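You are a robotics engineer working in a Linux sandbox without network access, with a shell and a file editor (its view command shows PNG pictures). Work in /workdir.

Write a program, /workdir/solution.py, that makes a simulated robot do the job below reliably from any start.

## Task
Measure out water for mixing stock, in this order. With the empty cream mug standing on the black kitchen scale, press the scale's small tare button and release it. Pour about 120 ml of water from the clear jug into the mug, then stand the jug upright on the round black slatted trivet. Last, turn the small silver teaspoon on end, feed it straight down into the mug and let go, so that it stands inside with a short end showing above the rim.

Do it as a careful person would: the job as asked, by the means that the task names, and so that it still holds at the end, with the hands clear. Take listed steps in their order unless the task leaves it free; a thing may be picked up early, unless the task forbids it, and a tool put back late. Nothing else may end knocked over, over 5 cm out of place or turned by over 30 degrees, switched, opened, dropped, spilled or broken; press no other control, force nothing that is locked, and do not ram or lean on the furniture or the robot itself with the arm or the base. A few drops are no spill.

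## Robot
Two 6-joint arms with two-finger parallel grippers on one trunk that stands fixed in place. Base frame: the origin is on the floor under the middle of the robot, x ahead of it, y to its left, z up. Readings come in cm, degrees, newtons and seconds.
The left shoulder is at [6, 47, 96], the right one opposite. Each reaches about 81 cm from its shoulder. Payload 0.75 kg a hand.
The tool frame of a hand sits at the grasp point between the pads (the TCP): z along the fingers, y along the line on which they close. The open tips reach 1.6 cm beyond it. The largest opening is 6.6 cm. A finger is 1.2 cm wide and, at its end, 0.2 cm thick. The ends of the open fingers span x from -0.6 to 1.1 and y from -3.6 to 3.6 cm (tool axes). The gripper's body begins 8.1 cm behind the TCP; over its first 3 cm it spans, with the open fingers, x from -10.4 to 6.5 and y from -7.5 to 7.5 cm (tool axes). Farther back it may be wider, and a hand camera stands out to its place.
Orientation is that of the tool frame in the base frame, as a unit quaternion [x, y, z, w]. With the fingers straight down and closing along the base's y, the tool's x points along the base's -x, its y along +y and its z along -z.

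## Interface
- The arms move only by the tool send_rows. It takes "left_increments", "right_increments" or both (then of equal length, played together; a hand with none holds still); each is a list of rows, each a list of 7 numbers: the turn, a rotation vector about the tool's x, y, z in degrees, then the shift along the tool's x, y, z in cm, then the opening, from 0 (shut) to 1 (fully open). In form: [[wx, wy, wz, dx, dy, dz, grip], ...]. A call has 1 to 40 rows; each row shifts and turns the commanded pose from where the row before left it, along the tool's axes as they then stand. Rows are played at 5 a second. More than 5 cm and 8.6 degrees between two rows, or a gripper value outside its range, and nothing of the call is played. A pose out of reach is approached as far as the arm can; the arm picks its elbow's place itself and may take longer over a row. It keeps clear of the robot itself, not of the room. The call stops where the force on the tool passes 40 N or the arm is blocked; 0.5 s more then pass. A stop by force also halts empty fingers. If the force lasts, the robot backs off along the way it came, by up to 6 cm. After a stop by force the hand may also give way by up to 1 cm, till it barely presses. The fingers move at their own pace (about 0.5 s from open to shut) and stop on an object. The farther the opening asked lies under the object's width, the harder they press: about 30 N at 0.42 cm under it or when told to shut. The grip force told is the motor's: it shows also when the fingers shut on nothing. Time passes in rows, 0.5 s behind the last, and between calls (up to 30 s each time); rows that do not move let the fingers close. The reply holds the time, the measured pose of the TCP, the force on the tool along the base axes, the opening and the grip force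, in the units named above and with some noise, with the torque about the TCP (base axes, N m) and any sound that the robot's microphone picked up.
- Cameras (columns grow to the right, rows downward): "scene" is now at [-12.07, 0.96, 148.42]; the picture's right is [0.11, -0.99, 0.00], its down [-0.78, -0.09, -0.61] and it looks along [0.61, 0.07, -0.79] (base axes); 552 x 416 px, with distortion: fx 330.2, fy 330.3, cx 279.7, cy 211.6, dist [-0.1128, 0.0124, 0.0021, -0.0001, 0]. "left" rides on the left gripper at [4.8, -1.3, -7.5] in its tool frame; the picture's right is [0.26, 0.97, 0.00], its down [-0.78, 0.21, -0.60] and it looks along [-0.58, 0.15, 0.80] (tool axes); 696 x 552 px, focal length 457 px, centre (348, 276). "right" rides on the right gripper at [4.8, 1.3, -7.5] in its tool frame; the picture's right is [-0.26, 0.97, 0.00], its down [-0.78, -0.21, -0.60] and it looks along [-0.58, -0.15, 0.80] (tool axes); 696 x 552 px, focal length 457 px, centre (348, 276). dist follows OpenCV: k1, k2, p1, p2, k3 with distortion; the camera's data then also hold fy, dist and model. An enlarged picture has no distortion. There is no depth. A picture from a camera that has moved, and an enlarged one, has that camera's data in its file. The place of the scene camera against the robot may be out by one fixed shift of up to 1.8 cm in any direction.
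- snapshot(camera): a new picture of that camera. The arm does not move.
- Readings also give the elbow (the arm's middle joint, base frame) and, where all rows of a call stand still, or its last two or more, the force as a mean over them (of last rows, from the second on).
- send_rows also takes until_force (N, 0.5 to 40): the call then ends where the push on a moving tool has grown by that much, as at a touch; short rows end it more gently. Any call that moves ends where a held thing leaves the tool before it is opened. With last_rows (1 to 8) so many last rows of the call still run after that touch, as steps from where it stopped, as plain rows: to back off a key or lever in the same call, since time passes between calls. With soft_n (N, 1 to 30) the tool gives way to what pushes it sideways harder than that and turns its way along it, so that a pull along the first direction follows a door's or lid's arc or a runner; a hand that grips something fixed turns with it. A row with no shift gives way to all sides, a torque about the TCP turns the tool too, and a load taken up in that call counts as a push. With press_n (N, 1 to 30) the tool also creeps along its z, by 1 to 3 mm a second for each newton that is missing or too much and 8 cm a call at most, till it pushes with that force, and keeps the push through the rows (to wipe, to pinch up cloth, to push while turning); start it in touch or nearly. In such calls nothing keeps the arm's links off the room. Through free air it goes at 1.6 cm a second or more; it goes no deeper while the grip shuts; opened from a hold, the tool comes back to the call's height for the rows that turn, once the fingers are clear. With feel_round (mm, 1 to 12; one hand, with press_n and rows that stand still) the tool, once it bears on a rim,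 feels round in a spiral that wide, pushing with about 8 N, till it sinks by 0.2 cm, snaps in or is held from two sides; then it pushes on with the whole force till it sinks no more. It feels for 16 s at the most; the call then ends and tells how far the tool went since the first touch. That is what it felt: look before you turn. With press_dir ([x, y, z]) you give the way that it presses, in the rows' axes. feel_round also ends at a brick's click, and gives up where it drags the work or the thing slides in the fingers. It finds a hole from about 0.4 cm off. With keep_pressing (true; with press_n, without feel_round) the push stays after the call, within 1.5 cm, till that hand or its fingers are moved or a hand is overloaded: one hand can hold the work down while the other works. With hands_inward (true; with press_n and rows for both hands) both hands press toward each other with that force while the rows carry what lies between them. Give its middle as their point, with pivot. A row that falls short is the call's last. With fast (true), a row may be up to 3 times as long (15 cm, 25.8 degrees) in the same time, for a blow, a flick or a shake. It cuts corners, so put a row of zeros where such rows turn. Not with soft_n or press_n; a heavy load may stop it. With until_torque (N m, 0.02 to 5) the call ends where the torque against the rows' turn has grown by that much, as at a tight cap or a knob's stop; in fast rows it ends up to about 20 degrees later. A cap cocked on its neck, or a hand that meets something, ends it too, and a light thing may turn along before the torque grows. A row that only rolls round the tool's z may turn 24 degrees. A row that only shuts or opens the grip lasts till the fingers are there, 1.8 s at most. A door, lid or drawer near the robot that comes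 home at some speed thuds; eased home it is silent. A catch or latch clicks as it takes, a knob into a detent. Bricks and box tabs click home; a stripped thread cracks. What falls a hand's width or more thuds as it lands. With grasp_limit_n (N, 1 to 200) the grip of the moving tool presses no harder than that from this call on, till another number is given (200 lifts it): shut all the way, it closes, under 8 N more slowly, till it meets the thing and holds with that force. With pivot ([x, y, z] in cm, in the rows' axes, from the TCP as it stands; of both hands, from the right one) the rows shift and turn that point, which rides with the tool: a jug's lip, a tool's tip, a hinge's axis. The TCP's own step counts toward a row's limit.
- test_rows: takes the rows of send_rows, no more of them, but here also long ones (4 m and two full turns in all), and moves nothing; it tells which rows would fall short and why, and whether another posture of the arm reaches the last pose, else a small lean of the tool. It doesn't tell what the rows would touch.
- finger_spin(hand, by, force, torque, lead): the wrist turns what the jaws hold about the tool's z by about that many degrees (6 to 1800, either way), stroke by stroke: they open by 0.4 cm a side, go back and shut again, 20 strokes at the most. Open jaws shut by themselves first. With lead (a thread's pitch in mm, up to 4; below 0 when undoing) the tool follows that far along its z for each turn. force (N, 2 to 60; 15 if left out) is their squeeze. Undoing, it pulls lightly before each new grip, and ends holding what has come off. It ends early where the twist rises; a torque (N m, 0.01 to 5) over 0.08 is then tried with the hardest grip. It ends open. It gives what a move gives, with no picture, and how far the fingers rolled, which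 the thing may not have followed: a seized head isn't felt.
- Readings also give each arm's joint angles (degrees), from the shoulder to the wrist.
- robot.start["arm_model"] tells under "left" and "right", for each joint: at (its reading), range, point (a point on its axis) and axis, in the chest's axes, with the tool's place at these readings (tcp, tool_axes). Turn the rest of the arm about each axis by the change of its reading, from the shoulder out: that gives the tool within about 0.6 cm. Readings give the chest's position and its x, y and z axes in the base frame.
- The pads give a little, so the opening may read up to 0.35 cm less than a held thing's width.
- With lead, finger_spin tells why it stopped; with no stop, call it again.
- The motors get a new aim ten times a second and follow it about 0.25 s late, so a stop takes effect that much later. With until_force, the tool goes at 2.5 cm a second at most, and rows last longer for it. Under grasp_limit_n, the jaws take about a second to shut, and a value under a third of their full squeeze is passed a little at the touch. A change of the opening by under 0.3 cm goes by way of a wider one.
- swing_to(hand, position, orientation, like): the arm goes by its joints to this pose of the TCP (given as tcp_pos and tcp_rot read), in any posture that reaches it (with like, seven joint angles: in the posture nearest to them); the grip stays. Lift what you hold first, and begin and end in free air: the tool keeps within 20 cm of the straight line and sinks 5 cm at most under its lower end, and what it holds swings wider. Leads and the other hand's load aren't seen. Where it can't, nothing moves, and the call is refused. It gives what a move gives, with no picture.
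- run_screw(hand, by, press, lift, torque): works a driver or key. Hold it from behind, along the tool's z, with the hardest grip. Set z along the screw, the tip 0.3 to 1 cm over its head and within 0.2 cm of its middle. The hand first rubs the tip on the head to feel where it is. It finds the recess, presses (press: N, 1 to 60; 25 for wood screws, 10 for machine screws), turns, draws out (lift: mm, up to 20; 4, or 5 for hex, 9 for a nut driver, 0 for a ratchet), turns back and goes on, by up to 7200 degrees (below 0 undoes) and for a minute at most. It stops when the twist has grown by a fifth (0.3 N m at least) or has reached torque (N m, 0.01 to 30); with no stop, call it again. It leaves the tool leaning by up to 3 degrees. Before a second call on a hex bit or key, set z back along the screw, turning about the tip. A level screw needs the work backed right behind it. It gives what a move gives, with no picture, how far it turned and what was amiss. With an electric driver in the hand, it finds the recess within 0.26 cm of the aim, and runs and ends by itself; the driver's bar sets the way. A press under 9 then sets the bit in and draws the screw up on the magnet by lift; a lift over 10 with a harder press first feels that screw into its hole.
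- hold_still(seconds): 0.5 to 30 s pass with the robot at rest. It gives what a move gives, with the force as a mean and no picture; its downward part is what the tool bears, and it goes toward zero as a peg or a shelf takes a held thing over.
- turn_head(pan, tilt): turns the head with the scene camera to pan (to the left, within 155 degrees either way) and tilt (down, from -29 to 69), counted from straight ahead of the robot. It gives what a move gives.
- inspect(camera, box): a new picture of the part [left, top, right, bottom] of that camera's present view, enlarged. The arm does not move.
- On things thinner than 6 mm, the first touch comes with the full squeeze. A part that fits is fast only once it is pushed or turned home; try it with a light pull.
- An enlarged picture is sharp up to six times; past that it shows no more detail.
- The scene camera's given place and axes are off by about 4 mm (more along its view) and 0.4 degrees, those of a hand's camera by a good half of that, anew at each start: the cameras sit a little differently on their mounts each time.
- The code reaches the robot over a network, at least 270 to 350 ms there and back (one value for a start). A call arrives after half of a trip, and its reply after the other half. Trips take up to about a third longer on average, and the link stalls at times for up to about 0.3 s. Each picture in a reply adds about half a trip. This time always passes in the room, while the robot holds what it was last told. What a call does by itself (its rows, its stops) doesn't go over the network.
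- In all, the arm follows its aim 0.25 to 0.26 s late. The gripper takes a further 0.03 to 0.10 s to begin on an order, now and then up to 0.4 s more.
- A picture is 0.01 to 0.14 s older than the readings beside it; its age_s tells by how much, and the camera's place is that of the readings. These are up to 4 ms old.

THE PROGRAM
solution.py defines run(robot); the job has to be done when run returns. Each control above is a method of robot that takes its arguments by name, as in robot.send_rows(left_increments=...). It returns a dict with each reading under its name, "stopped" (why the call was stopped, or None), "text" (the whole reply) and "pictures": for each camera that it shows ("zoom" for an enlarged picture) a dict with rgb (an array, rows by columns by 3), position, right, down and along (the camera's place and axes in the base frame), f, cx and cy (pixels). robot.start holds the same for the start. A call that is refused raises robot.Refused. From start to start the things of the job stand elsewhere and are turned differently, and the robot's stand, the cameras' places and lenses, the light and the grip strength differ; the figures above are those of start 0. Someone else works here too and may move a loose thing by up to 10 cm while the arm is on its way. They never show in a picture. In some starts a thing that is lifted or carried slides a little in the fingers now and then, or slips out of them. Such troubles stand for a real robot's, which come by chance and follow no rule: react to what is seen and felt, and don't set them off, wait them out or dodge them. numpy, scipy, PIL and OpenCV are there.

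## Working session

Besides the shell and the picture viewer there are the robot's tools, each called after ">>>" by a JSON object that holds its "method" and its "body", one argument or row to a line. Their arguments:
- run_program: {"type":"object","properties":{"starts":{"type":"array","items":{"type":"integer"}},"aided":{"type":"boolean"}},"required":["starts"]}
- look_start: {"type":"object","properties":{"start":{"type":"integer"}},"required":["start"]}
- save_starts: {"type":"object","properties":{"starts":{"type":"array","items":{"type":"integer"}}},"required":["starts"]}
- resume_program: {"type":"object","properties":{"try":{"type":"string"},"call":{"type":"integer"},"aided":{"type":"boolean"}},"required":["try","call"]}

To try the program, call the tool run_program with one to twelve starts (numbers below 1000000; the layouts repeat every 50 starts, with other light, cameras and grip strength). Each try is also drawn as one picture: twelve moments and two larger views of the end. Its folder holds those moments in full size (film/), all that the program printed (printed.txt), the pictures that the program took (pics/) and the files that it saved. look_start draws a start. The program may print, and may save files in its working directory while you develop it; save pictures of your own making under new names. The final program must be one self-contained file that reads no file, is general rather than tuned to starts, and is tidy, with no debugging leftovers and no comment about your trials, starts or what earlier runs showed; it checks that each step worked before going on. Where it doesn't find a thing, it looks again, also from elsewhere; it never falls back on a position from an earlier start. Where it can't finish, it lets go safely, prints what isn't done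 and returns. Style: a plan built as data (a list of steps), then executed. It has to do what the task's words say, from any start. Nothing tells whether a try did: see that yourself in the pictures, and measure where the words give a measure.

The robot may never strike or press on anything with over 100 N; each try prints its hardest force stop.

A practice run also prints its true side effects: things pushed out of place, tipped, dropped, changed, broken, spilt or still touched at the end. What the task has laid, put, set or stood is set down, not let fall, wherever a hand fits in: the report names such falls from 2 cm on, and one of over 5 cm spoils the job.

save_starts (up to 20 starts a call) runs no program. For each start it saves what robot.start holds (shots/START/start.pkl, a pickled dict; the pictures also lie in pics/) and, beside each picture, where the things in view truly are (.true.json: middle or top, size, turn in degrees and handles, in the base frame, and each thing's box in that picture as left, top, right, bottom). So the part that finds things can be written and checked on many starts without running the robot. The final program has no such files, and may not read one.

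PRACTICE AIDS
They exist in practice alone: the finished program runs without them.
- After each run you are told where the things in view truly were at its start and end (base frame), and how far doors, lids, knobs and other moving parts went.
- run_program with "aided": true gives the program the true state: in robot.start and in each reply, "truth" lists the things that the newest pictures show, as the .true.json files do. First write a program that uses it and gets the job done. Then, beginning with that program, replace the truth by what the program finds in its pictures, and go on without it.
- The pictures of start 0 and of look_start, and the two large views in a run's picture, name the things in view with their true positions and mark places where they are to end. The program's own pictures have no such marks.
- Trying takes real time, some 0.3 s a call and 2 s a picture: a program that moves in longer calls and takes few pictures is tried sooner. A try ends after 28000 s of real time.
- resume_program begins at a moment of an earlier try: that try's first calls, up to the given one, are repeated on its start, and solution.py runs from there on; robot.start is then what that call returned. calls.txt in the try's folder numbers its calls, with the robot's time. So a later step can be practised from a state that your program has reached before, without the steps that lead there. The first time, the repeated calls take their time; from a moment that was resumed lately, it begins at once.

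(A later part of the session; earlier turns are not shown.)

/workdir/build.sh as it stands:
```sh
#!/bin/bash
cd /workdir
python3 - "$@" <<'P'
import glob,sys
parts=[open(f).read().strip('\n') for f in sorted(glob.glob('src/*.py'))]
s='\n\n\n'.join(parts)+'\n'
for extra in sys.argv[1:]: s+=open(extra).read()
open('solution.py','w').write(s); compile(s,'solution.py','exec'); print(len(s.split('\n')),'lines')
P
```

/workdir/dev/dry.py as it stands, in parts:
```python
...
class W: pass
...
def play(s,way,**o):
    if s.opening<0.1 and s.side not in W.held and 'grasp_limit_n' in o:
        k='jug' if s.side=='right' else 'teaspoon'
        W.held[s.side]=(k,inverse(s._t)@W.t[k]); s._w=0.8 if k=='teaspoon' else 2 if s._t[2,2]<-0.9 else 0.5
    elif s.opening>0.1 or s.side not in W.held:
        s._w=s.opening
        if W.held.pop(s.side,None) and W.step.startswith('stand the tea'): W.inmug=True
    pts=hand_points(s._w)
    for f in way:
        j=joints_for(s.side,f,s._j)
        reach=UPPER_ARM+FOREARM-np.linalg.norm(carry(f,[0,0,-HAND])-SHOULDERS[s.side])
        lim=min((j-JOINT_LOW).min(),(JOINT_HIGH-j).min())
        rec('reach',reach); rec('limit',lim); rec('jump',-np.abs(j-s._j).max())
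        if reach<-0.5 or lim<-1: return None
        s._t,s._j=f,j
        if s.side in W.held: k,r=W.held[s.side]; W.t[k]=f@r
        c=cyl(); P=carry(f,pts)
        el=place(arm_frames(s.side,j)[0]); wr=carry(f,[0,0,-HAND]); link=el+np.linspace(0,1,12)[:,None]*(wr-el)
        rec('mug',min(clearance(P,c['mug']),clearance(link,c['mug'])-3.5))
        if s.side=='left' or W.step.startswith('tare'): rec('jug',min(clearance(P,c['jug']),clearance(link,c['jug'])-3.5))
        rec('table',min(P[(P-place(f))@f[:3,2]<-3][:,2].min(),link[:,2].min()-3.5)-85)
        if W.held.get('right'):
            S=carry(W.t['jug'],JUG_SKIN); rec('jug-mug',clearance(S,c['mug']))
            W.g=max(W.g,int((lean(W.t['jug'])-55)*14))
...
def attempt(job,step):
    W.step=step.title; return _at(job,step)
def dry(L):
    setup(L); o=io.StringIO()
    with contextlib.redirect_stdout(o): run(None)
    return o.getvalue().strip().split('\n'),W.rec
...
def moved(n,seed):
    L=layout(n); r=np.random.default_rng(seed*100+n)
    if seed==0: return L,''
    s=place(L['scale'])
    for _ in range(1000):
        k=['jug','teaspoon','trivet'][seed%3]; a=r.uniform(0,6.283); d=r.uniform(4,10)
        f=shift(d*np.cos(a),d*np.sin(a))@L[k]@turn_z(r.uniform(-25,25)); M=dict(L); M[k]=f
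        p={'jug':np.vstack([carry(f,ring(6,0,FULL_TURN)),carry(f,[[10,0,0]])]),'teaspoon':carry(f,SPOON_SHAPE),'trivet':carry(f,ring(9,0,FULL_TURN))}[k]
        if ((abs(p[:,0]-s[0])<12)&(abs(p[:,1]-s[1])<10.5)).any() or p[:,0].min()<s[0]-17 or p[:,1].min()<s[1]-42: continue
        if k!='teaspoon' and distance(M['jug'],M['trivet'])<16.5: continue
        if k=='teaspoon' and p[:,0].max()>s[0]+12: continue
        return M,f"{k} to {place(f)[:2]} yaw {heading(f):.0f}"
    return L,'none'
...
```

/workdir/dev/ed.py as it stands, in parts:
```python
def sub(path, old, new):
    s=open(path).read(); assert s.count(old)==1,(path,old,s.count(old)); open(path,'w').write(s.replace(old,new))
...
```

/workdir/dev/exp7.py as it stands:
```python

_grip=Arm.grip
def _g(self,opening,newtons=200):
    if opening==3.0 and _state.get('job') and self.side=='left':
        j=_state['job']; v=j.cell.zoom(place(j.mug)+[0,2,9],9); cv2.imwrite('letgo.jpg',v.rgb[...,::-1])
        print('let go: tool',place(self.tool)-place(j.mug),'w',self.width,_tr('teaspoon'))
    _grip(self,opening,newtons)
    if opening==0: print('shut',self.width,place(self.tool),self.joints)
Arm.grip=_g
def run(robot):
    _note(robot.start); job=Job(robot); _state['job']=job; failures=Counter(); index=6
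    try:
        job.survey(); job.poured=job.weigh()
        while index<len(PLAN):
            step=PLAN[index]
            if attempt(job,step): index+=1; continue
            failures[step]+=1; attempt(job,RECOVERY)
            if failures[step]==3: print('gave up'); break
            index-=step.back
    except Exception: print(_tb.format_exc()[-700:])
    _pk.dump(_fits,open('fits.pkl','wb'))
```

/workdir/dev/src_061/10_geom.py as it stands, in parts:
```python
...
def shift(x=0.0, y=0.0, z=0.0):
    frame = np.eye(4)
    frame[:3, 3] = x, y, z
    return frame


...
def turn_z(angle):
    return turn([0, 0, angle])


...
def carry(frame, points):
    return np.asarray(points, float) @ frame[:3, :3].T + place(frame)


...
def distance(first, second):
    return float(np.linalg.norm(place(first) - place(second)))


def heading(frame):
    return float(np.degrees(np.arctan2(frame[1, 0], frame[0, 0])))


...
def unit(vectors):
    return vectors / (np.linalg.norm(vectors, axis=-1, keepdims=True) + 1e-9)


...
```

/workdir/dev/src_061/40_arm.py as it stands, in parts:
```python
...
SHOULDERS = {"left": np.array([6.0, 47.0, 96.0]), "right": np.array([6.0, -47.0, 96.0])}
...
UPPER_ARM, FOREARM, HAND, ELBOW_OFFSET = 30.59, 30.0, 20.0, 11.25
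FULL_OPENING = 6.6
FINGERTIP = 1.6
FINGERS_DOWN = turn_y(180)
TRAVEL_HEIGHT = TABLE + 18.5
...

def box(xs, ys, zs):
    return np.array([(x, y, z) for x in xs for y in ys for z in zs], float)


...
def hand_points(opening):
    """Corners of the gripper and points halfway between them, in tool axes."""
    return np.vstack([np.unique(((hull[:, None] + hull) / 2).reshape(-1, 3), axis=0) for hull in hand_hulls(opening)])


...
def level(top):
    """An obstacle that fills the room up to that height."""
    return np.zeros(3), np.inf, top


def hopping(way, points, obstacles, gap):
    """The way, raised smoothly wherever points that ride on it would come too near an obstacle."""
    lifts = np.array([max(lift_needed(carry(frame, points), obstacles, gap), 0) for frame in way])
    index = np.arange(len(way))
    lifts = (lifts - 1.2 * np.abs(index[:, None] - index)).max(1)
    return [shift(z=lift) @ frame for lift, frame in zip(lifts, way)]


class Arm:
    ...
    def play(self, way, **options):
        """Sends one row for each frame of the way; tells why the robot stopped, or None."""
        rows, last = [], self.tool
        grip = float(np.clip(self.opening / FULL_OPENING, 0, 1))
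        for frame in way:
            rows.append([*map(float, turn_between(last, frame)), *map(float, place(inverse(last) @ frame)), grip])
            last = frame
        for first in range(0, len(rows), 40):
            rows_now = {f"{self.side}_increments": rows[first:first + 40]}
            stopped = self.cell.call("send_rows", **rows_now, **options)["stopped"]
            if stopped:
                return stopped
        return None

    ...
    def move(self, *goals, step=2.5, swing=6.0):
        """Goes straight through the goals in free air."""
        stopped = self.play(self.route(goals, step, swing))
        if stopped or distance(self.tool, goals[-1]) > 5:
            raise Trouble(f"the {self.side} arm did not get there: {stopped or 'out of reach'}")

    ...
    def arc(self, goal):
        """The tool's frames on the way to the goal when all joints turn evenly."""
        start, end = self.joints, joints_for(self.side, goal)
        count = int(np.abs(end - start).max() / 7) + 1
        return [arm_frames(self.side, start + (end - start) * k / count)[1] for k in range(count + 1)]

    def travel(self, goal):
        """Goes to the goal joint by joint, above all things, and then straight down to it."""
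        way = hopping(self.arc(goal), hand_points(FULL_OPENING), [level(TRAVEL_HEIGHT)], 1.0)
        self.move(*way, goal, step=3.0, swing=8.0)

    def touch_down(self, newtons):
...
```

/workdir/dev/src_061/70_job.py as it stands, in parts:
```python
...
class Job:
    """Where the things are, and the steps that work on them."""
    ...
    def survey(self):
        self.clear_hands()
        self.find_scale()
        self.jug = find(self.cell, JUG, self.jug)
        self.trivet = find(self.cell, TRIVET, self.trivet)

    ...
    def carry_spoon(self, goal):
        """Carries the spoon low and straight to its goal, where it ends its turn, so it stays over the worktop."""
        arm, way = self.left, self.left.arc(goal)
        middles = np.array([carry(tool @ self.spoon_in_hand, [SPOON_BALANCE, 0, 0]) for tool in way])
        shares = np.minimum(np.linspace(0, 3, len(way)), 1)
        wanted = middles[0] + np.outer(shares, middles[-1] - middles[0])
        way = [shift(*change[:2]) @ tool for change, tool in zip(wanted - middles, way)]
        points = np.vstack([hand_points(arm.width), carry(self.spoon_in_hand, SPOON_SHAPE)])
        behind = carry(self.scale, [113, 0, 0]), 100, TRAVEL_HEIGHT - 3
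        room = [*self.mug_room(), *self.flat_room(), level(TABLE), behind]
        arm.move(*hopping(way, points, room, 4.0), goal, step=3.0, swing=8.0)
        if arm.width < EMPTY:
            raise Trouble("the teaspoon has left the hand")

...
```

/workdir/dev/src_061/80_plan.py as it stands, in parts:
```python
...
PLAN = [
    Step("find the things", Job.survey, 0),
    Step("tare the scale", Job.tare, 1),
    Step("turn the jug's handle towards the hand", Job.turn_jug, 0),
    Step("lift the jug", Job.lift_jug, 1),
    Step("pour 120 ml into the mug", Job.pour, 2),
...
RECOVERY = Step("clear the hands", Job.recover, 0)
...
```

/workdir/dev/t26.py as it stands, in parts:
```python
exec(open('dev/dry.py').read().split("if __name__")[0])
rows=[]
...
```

View /tmp/tr.png

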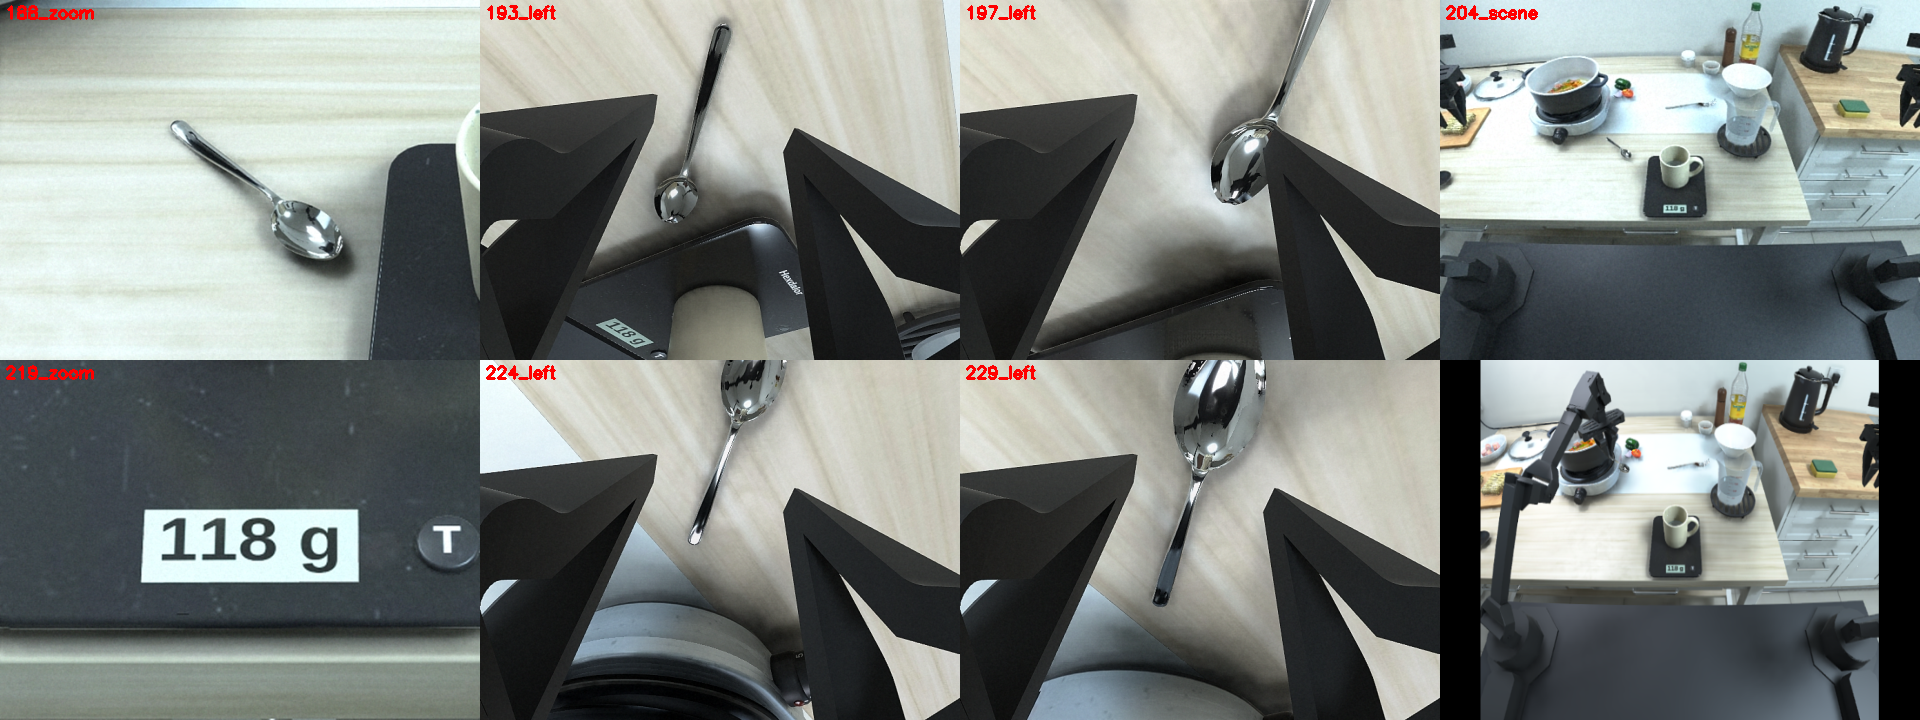

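```bash
cd /workdir && cat dev/ed.py && python3 - <<'P'
s=open('dev/dry.py').read()
s=s.replace("if reach<-0.5 or lim<-1: return None","if reach<0.3 or lim<0: return None")
s=s.replace("if k=='teaspoon' and p[:,0].max()>s[0]+12: continue","if k=='teaspoon' and ((p[:,0]>s[0]+19)&(p[:,1]>27)).any(): continue")
s=s.replace("k=['jug','teaspoon','trivet'][seed%3]","k=__import__('os').environ.get('KIND') or ['jug','teaspoon','trivet'][seed%3]")
open('dev/dry.py','w').write(s)
P
nproc; time KIND=teaspoon OMP_NUM_THREADS=1 timeout 200 python3 dev/dry.py 1 13 2>&1 | grep -E "FAIL|Could|runs" | cut -c1-230
```

```text
def sub(path, old, new):
    s=open(path).read(); assert s.count(old)==1,(path,old,s.count(old)); open(path,'w').write(s.replace(old,new))
def span(path, first, last, new):
    s=open(path).read(); i=s.index(first); j=s.index(last,i) if last else len(s); open(path,'w').write(s[:i]+new+s[j:])
A='src/40_arm.py'; J='src/70_job.py'; C='src/50_cell.py'; F='src/60_find.py'; S='src/30_shapes.py'; V='src/20_view.py'; PL='src/80_plan.py'
2
(5, 2) teaspoon to [49.3 23.3] yaw 162 FAIL Could not turn the teaspoon on end: the left arm did not get there: ou {'pick up the te:reach': -0.9, 'turn the teasp:reach': -0.9, 'put the teaspo:reach': -0.9}
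(30, 2) teaspoon to [53.4 28. ] yaw 169 FAIL Could not turn the teaspoon on end: the left arm did not get there: ou {'pick up the te:reach': -0.3, 'turn the teasp:reach': -0.3, 'put the teaspo:reach': -0.3}
(30, 3) teaspoon to [55.8 26.6] yaw 164 FAIL Could not turn the teaspoon on end: the left arm did not get there: ou {'pick up the te:reach': -0.4, 'turn the teasp:reach': -0.4, 'put the teaspo:reach': -0.4}
(38, 4) teaspoon to [53.2 30.9] yaw -144 FAIL Could not turn the teaspoon on end: the left arm did not get there: ou {'pick up the te:reach': 0.1, 'turn the teasp:reach': 0.1, 'put the teaspo:reach': 0.1}
(43, 4) teaspoon to [50.4 27.1] yaw 175 FAIL Could not turn the teaspoon on end: the left arm did not get there: ou {'pick up the te:reach': -0.4, 'turn the teasp:reach': -0.4, 'put the teaspo:reach': -0.4}
(5, 5) teaspoon to [53.5 26.2] yaw 147 FAIL Could not turn the teaspoon on end: the left arm did not get there: ou {'pick up the te:reach': -0.0, 'turn the teasp:reach': -0.0, 'put the teaspo:reach': -0.0}
(21, 5) teaspoon to [51.1 23.9] yaw 136 FAIL Could not turn the teaspoon on end: the left arm did not get there: ou {'pick up the te:reach': -0.6, 'turn the teasp:reach': -0.6, 'put the teaspo:reach': -0.6}
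(5, 6) teaspoon to [51.7 31.9] yaw 151 FAIL Could not turn the teaspoon on end: the left arm did not get there: ou {'pick up the te:reach': 0.1, 'turn the teasp:reach': 0.1, 'put the teaspo:reach': 0.1}
(43, 6) teaspoon to [48.7 25. ] yaw 173 FAIL Could not turn the teaspoon on end: the left arm did not get there: ou {'pick up the te:reach': 0.2, 'turn the teasp:reach': 0.2, 'put the teaspo:reach': 0.2}
(18, 8) teaspoon to [49.  18.5] yaw -150 FAIL Could not turn the teaspoon on end: the left arm did not get there: ou {'pick up the te:reach': 0.1, 'turn the teasp:reach': 0.1, 'put the teaspo:reach': 0.1}
(43, 8) teaspoon to [49.2 23.4] yaw 142 FAIL Could not turn the teaspoon on end: the left arm did not get there: ou {'pick up the te:reach': 0.2, 'turn the teasp:reach': 0.2, 'put the teaspo:reach': 0.2}
(5, 9) teaspoon to [53.  24.1] yaw 134 FAIL Could not turn the teaspoon on end: the left arm did not get there: ou {'pick up the te:reach': -0.2, 'turn the teasp:reach': -0.2, 'put the teaspo:reach': -0.2}
(43, 9) teaspoon to [49.5 21.6] yaw 173 FAIL Could not turn the teaspoon on end: the left arm did not get there: ou {'pick up the te:reach': -0.6, 'turn the teasp:reach': -0.6, 'put the teaspo:reach': -0.6}
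(5, 10) teaspoon to [53.1 30.9] yaw 135 FAIL Could not turn the teaspoon on end: the left arm did not get there: ou {'pick up the te:reach': 0.1, 'turn the teasp:reach': 0.1, 'put the teaspo:reach': 0.1}
real	3m20.011s
user	0m0.755s
sys	0m0.119s
```

```bash
cd /workdir && python3 - <<'P'
exec(open('dev/ed.py').read())
sub(A,"FULL_OPENING = 6.6\n","EASY_SPAN = 59.0  # from the shoulder to the wrist, with the elbow still a little bent\nFULL_OPENING = 6.6\n")
sub(A,'''def box(xs, ys, zs):''','''def drawn_in(side, tool):
    """The tool frame, shifted level towards the shoulder by as much as it would overstretch the arm."""
    wrist = carry(tool, [0, 0, -HAND]) - SHOULDERS[side]
    excess = np.hypot(*wrist[:2]) - np.sqrt(max(EASY_SPAN**2 - wrist[2]**2, 0))
    return shift(*-max(excess, 0) * unit(wrist[:2])) @ tool


def box(xs, ys, zs):''')
sub(A,'''        for first in range(0, len(rows), 40):
''','''        for first in range(0, len(rows), 40):
            if first and distance(self.tool, way[first - 1]) > 5:
                return "out of reach"
''')
sub(A,'''    def travel(self, goal):
        """Goes to the goal joint by joint, above all things, and then straight down to it."""
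        way = hopping(self.arc(goal), hand_points(FULL_OPENING), [level(TRAVEL_HEIGHT)], 1.0)
        self.move(*way, goal, step=3.0, swing=8.0)
''','''    def sweep(self, way, goal):
        """Goes briskly along a raised way, kept within the arm's reach, and then down to the goal."""
        self.move(*[drawn_in(self.side, tool) for tool in way], goal, step=3.0, swing=8.0)

    def travel(self, goal):
        """Goes to the goal joint by joint, above all things."""
        self.sweep(hopping(self.arc(goal), hand_points(FULL_OPENING), [level(TRAVEL_HEIGHT)], 1.0), goal)
''')
sub(J,"        arm.move(*hopping(way, points, room, 4.0), goal, step=3.0, swing=8.0)\n","        arm.sweep(hopping(way, points, room, 4.0), goal)\n")
P
./build.sh
cat > /tmp/far.py <<'P'
src=open('dev/dry.py').read().split("if __name__")[0]
exec(src)
_run=run
def run(robot):
    job=Job(robot); job.survey(); job.jug=W.t['jug']=shift(z=1.8)@W.t['trivet']@turn_z(-95-heading(W.t['trivet'])); job.poured=0
    index,failures=6,Counter()
    while index<len(PLAN):
        step=PLAN[index]
        if attempt(job,step): index+=1; continue
        failures[step]+=1; attempt(job,RECOVERY)
        if failures[step]==2: print('gave up'); return
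        index-=step.back
    print('Done')
if __name__=='__main__':
    from multiprocessing import Pool
    jobs=[(n,s) for s in range(int(sys.argv[1]),int(sys.argv[2])) for n in range(50)]; nb=nf=0
    for a,d,out,bad in Pool().imap(one,jobs):
        fail=not out[-1].startswith('Done'); nf+=fail; nb+=bool(bad)
        if bad or len(out)>1: print(a,d,'FAIL' if fail else '',out[0][:70] if len(out)>1 else '',bad,flush=True)
    print(len(jobs),'runs',nf,'failed',nb,'tight')
P
cp /tmp/far.py dev/far.py; time KIND=teaspoon OMP_NUM_THREADS=1 timeout 150 python3 dev/far.py 1 21 > /tmp/far.txt 2>&1; cut -c1-230 /tmp/far.txt | tail -70
```

```text
1414 lines
(26, 1) teaspoon to [57.3 35.9] yaw 76   {'pick up the te:anyhow': -1.0}
(18, 2) teaspoon to [51.7 16.7] yaw -121   {'pick up the te:anyhow': -1.0}
(18, 3) teaspoon to [52.5 15.4] yaw -113   {'pick up the te:anyhow': -1.0}
(30, 3) teaspoon to [55.8 26.6] yaw 164   {'pick up the te:reach': 0.2}
(18, 7) teaspoon to [52.6 17.5] yaw -128   {'pick up the te:anyhow': -1.0}
(18, 14) teaspoon to [50.5 16.1] yaw -113   {'pick up the te:anyhow': -1.0}
(18, 16) teaspoon to [51.1 12.9] yaw -122   {'pick up the te:anyhow': -1.0}
(30, 17) teaspoon to [44.1 24.2] yaw 157   {'pick up the te:mug': 0.7}
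(8, 18) teaspoon to [39.7 19.2] yaw 7   {'pick up the te:mug': 0.8}
(43, 18) teaspoon to [37.9 23.3] yaw 154   {'pick up the te:limit': 4.6, 'pick up the te:mug': 0.6, 'turn the teasp:limit': 4.6}
1000 runs 0 failed 10 tight
real	1m5.820s
user	2m9.406s
sys	0m0.327s
```

```bash
cd /workdir && ./build.sh dev/tail.py dev/exp7.py && (KIND=jug OMP_NUM_THREADS=1 nohup python3 dev/dry.py 1 9 > /tmp/jug.txt 2>&1 &) ; sed -n 172,177p runs/063_start618/calls.txt
```

```text
1490 lines
172 246.4 s send_rows
173 254.4 s send_rows
174 254.7 s inspect
175 255.6 s inspect
176 257.4 s turn_head
177 257.7 s snapshot
```

>>> {"method": "resume_program", "body": {
  "try": "063_start618",
  "call": 176
}}

```text
start 618: the program ran to its end; ended at 347 s after 58 calls; force stops 0; side effects: none; picture: runs/064_start618/film.png
truly, at the start (base frame, cm): kitchen scale tare button middle [26.6, -3.5, 86.9], slid to -0.0 (shut 0.0, open 0.2); water jug middle [33.7, -18.8, 92.2], turned -17.0 degrees; mug middle [37.0, 0.2, 91.5], turned -90.0 degrees; trivet middle [54.8, -20.4, 85.9], turned -2.0 degrees; teaspoon middle [44.2, 17.6, 85.7], turned -136.0 degrees; heat knob middle [53.0, 40.8, 88.2], turned to -0.0 degrees (shut 0.0, open -250.0); kitchen scale middle [35.2, 2.0, 85.9], turned -90.0 degrees
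truly, at the end (base frame, cm): kitchen scale tare button middle [26.6, -3.5, 86.9], slid to -0.0 (shut 0.0, open 0.2); water jug middle [55.3, -20.7, 94.0], turned -95.0 degrees; mug middle [37.0, 0.2, 91.5], turned -90.0 degrees; trivet middle [54.8, -20.4, 85.9], turned -2.0 degrees; teaspoon middle [37.8, -0.1, 93.9], turned 96.0 degrees; heat knob middle [53.0, 40.8, 88.2], turned to -0.0 degrees (shut 0.0, open -250.0)
truly, parts that move: kitchen scale tare button slides from 0 (shut) to 2 (open) mm: -0 at the start, -0 to 2 on the way, -0 at the end; heat knob turns from 0 (shut) to -250 (open) degrees: -0 at the start, -0 to -0 on the way, -0 at the end; packet drawer slides from 0 (shut) to 330 (open) mm: 0 at the start, 0 to 0 on the way, 0 at the end
shut 0.82 [55.3 24.7 86.6] [-24.8  42.5  62.1   1.3  74.2 -66.8]
let go: tool [ 0.5  1.2 13.2] w 0.82
```

```bash
cd /workdir && cut -c1-250 /tmp/jug.txt; grep -E "===|rows|TROUBLE" runs/064_start618/log.txt | cut -c1-170 | tail -36
```

```text
(30, 2) jug to [ 49.5 -14.4] yaw 138   {"turn the jug's:reach": -0.1, "turn the jug's:jump": -26.3}
(30, 3) jug to [ 44.6 -10.4] yaw 95 FAIL Could not turn the jug's handle towards the hand: the right arm did no {"turn the jug's:reach": -0.6, "turn the jug's:jump": -26.3}
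(2, 4) jug to [ 29.2 -10.2] yaw -62   {'tare the scale:jug': 0.0}
(37, 6) jug to [ 46.5 -19.1] yaw 92   {"turn the jug's:limit": 2.7}
(44, 6) jug to [25.  -4.9] yaw 123   {'tare the scale:jug': 0.0}
(46, 7) jug to [28.1 -5.4] yaw -43   {'tare the scale:jug': 0.0}
(34, 8) jug to [ 44.5 -15.8] yaw 82   {"turn the jug's:limit": 0.5}
400 runs 1 failed 7 tight
[ 11 267.4] === find the teaspoon
[ 17 272.2] === pick up the teaspoon
[ 18 280.8]   left rows 27 pos [50.17, 20.07, 95.31] F [2.0, -2.2, 6.2] w 4.45 q [31.5, 33.9, 0.0, 60.6, -0.3, 85.2, 75.5]  
[ 19 281.8]   left rows 1 pos [50.06, 20.02, 94.42] F [-8.5, 6.2, 1.3] w 4.45 q [31.5, 34.5, 0.0, 61.2, 0.0, 84.5, 75.1]  
[ 20 282.8]   left rows 1 pos [50.17, 19.93, 94.44] F [-19.2, 12.8, -5.1] w 4.45 q [31.5, 34.6, 0.0, 60.9, 0.0, 84.4, 75.1]  
[ 22 285.9]   left rows 6 pos [49.76, 19.98, 89.71] F [3.4, -1.1, 5.0] w 4.45 q [32.0, 35.0, 0.0, 69.5, -0.6, 74.7, 73.5]  
[ 23 287.0]   left rows 1 pos [49.61, 19.97, 89.33] F [-2.9, 2.1, 3.5] w 4.45 q [32.0, 35.3, 0.0, 69.7, -0.6, 74.6, 73.4]  
[ 25 290.1]   left rows 7 pos [53.93, 23.53, 87.31] F [-23.0, 7.6, -0.5] w 2.75 q [26.3, 41.5, 0.0, 62.4, -0.6, 76.3, 67.0]  
[ 26 291.2]   left rows 1 pos [54.14, 23.81, 87.34] F [-22.7, 4.3, 0.1] w 2.75 q [26.0, 41.6, 0.0, 62.3, -0.6, 76.3, 66.4]  
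[ 27 292.2]   left rows 1 pos [54.88, 24.45, 87.53] F [-20.4, 6.1, -3.5] w 2.75 q [25.2, 41.8, 0.0, 61.4, -1.0, 76.3, 66.8]  
[ 28 297.1]   left rows 20 pos [55.37, 24.61, 86.64] F [3.4, -5.0, 10.1] w 2.79 q [24.9, 42.5, 0.0, 62.0, -1.3, 74.1, 67.0]  
[ 29 298.1]   left rows 1 pos [55.37, 24.6, 86.64] F [4.0, -5.8, 8.9] w 2.79 q [24.9, 42.5, 0.0, 62.0, -1.3, 74.1, 67.0]  
[ 30 299.8]   left rows 3 pos [55.32, 24.67, 86.58] F [-4.4, -1.0, 6.8] w 0.82 q [24.8, 42.5, 0.0, 62.1, -1.3, 74.2, 66.8]  
[ 31 302.2]   left rows 8 pos [54.96, 24.9, 88.88] F [-6.1, -0.1, -9.3] w 0.82 q [24.7, 42.6, 0.0, 57.4, -1.2, 81.5, 66.7]  
[ 31 302.2] === turn the teaspoon on end
[ 32 310.4]   left rows 37 pos [37.61, 24.82, 102.2] F [12.7, -1.6, -7.7] w 0.82 q [4.4, 8.8, 0.0, 130.6, 97.5, 84.6, -141.1]  
[ 32 310.4] === stand the teaspoon in the mug
[ 33 314.0]   left rows 13 pos [36.99, 4.06, 112.99] F [-9.2, 9.8, -1.8] w 0.82 q [38.3, 7.2, 0.0, 106.4, 110.6, 50.8, -122.1]  
[ 34 315.4]   left rows 3 pos [37.71, 3.42, 111.29] F [-2.3, 1.3, 4.1] w 0.82 q [38.6, 9.9, 0.0, 106.2, 113.4, 51.0, -125.1]  
[ 35 316.6]   left rows 1 pos [37.19, 3.48, 110.95] F [0.7, -2.5, 5.3] w 0.82 q [38.6, 10.0, 0.0, 106.9, 113.2, 52.3, -125.1]  
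[ 36 317.6]   left rows 1 pos [37.37, 3.64, 110.79] F [-5.2, 1.4, 3.0] w 0.82 q [38.3, 10.2, 0.0, 106.9, 113.0, 52.7, -124.9]  
[ 39 321.2]   left rows 4 pos [37.88, 3.37, 108.36] F [1.8, -0.7, 5.8] w 0.82 q [38.3, 13.6, 0.0, 108.4, 118.0, 55.1, -131.3]  
[ 41 323.1]   left rows 3 pos [37.6, 3.24, 106.5] F [2.4, -1.6, 6.0] w 0.82 q [38.5, 15.9, 0.0, 109.7, 120.4, 57.7, -135.4]  
[ 43 325.4]   left rows 4 pos [37.54, 3.13, 103.88] F [3.3, -0.9, 5.2] w 0.82 q [38.7, 18.8, 0.0, 111.1, 122.8, 59.7, -139.6]  
[ 45 327.8]   left rows 5 pos [37.5, 3.14, 100.97] F [2.1, -2.8, 5.7] w 0.82 q [38.7, 22.5, 0.0, 112.2, 124.6, 62.1, -143.8]  
[ 47 329.3]   left rows 1 pos [37.66, 3.26, 100.32] F [-1.6, -0.3, 4.5] w 0.82 q [38.4, 23.3, 0.0, 112.2, 124.6, 62.8, -144.3]  
[ 49 330.9]   left rows 1 pos [37.81, 3.28, 100.04] F [1.6, -0.9, 5.2] w 0.82 q [38.4, 23.9, 0.0, 112.2, 125.5, 63.1, -145.3]  
[ 51 332.4]   left rows 1 pos [37.8, 3.36, 99.97] F [2.5, -1.1, 7.2] w 0.82 q [38.4, 24.0, 0.0, 112.6, 126.0, 63.4, -146.0]  
[ 54 335.0]   left rows 3 pos [37.64, 3.28, 99.68] F [-2.1, 0.8, 5.9] w 3.03 q [38.6, 24.3, 0.0, 112.7, 126.2, 63.7, -146.5]  
[ 55 336.5]   left rows 3 pos [37.55, 3.3, 100.51] F [-0.6, 1.4, -9.8] w 3.03 q [38.6, 22.4, 0.0, 112.5, 124.3, 61.4, -142.3]  
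[ 56 338.9]   left rows 7 pos [36.96, 11.91, 103.64] F [11.6, -7.9, -6.0] w 3.03 q [27.5, 11.2, 0.0, 123.6, 115.0, 68.7, -138.6]  
[ 57 346.4]   left rows 33 pos [27.42, 45.4, 116.89] F [1.7, -0.7, -7.2] w 3.03 q [3.1, -23.4, 0.0, 92.0, 1.3, 111.5, 3.5]  
[ 57 346.4] === confirm that the teaspoon is in the mug
```

```bash
cd /workdir && ./build.sh && cp solution.py dev/solution_065.py && cp -r src dev/src_065 && awk 'length>120{print FILENAME": "FNR}' solution.py; diff dev/solution_061.py solution.py; grep -n -i -E "open\(|import (os|sys|pickle|json)|truth|imwrite" solution.py
```

```text
1414 lines
398a399
> EASY_SPAN = 59.0  # from the shoulder to the wrist, with the elbow still a little bent
437a439,445
> def drawn_in(side, tool):
>     """The tool frame, shifted level towards the shoulder by as much as it would overstretch the arm."""
>     wrist = carry(tool, [0, 0, -HAND]) - SHOULDERS[side]
>     excess = np.hypot(*wrist[:2]) - np.sqrt(max(EASY_SPAN**2 - wrist[2]**2, 0))
>     return shift(*-max(excess, 0) * unit(wrist[:2])) @ tool
> 
> 
529a538,539
>             if first and distance(self.tool, way[first - 1]) > 5:
>                 return "out of reach"
560a571,574
>     def sweep(self, way, goal):
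>         """Goes briskly along a raised way, kept within the arm's reach, and then down to the goal."""
>         self.move(*[drawn_in(self.side, tool) for tool in way], goal, step=3.0, swing=8.0)
> 
562,564c576,577
<         """Goes to the goal joint by joint, above all things, and then straight down to it."""
<         way = hopping(self.arc(goal), hand_points(FULL_OPENING), [level(TRAVEL_HEIGHT)], 1.0)
<         self.move(*way, goal, step=3.0, swing=8.0)
---
>         """Goes to the goal joint by joint, above all things."""
>         self.sweep(hopping(self.arc(goal), hand_points(FULL_OPENING), [level(TRAVEL_HEIGHT)], 1.0), goal)
1287c1300
<         arm.move(*hopping(way, points, room, 4.0), goal, step=3.0, swing=8.0)
---
>         arm.sweep(hopping(way, points, room, 4.0), goal)
```

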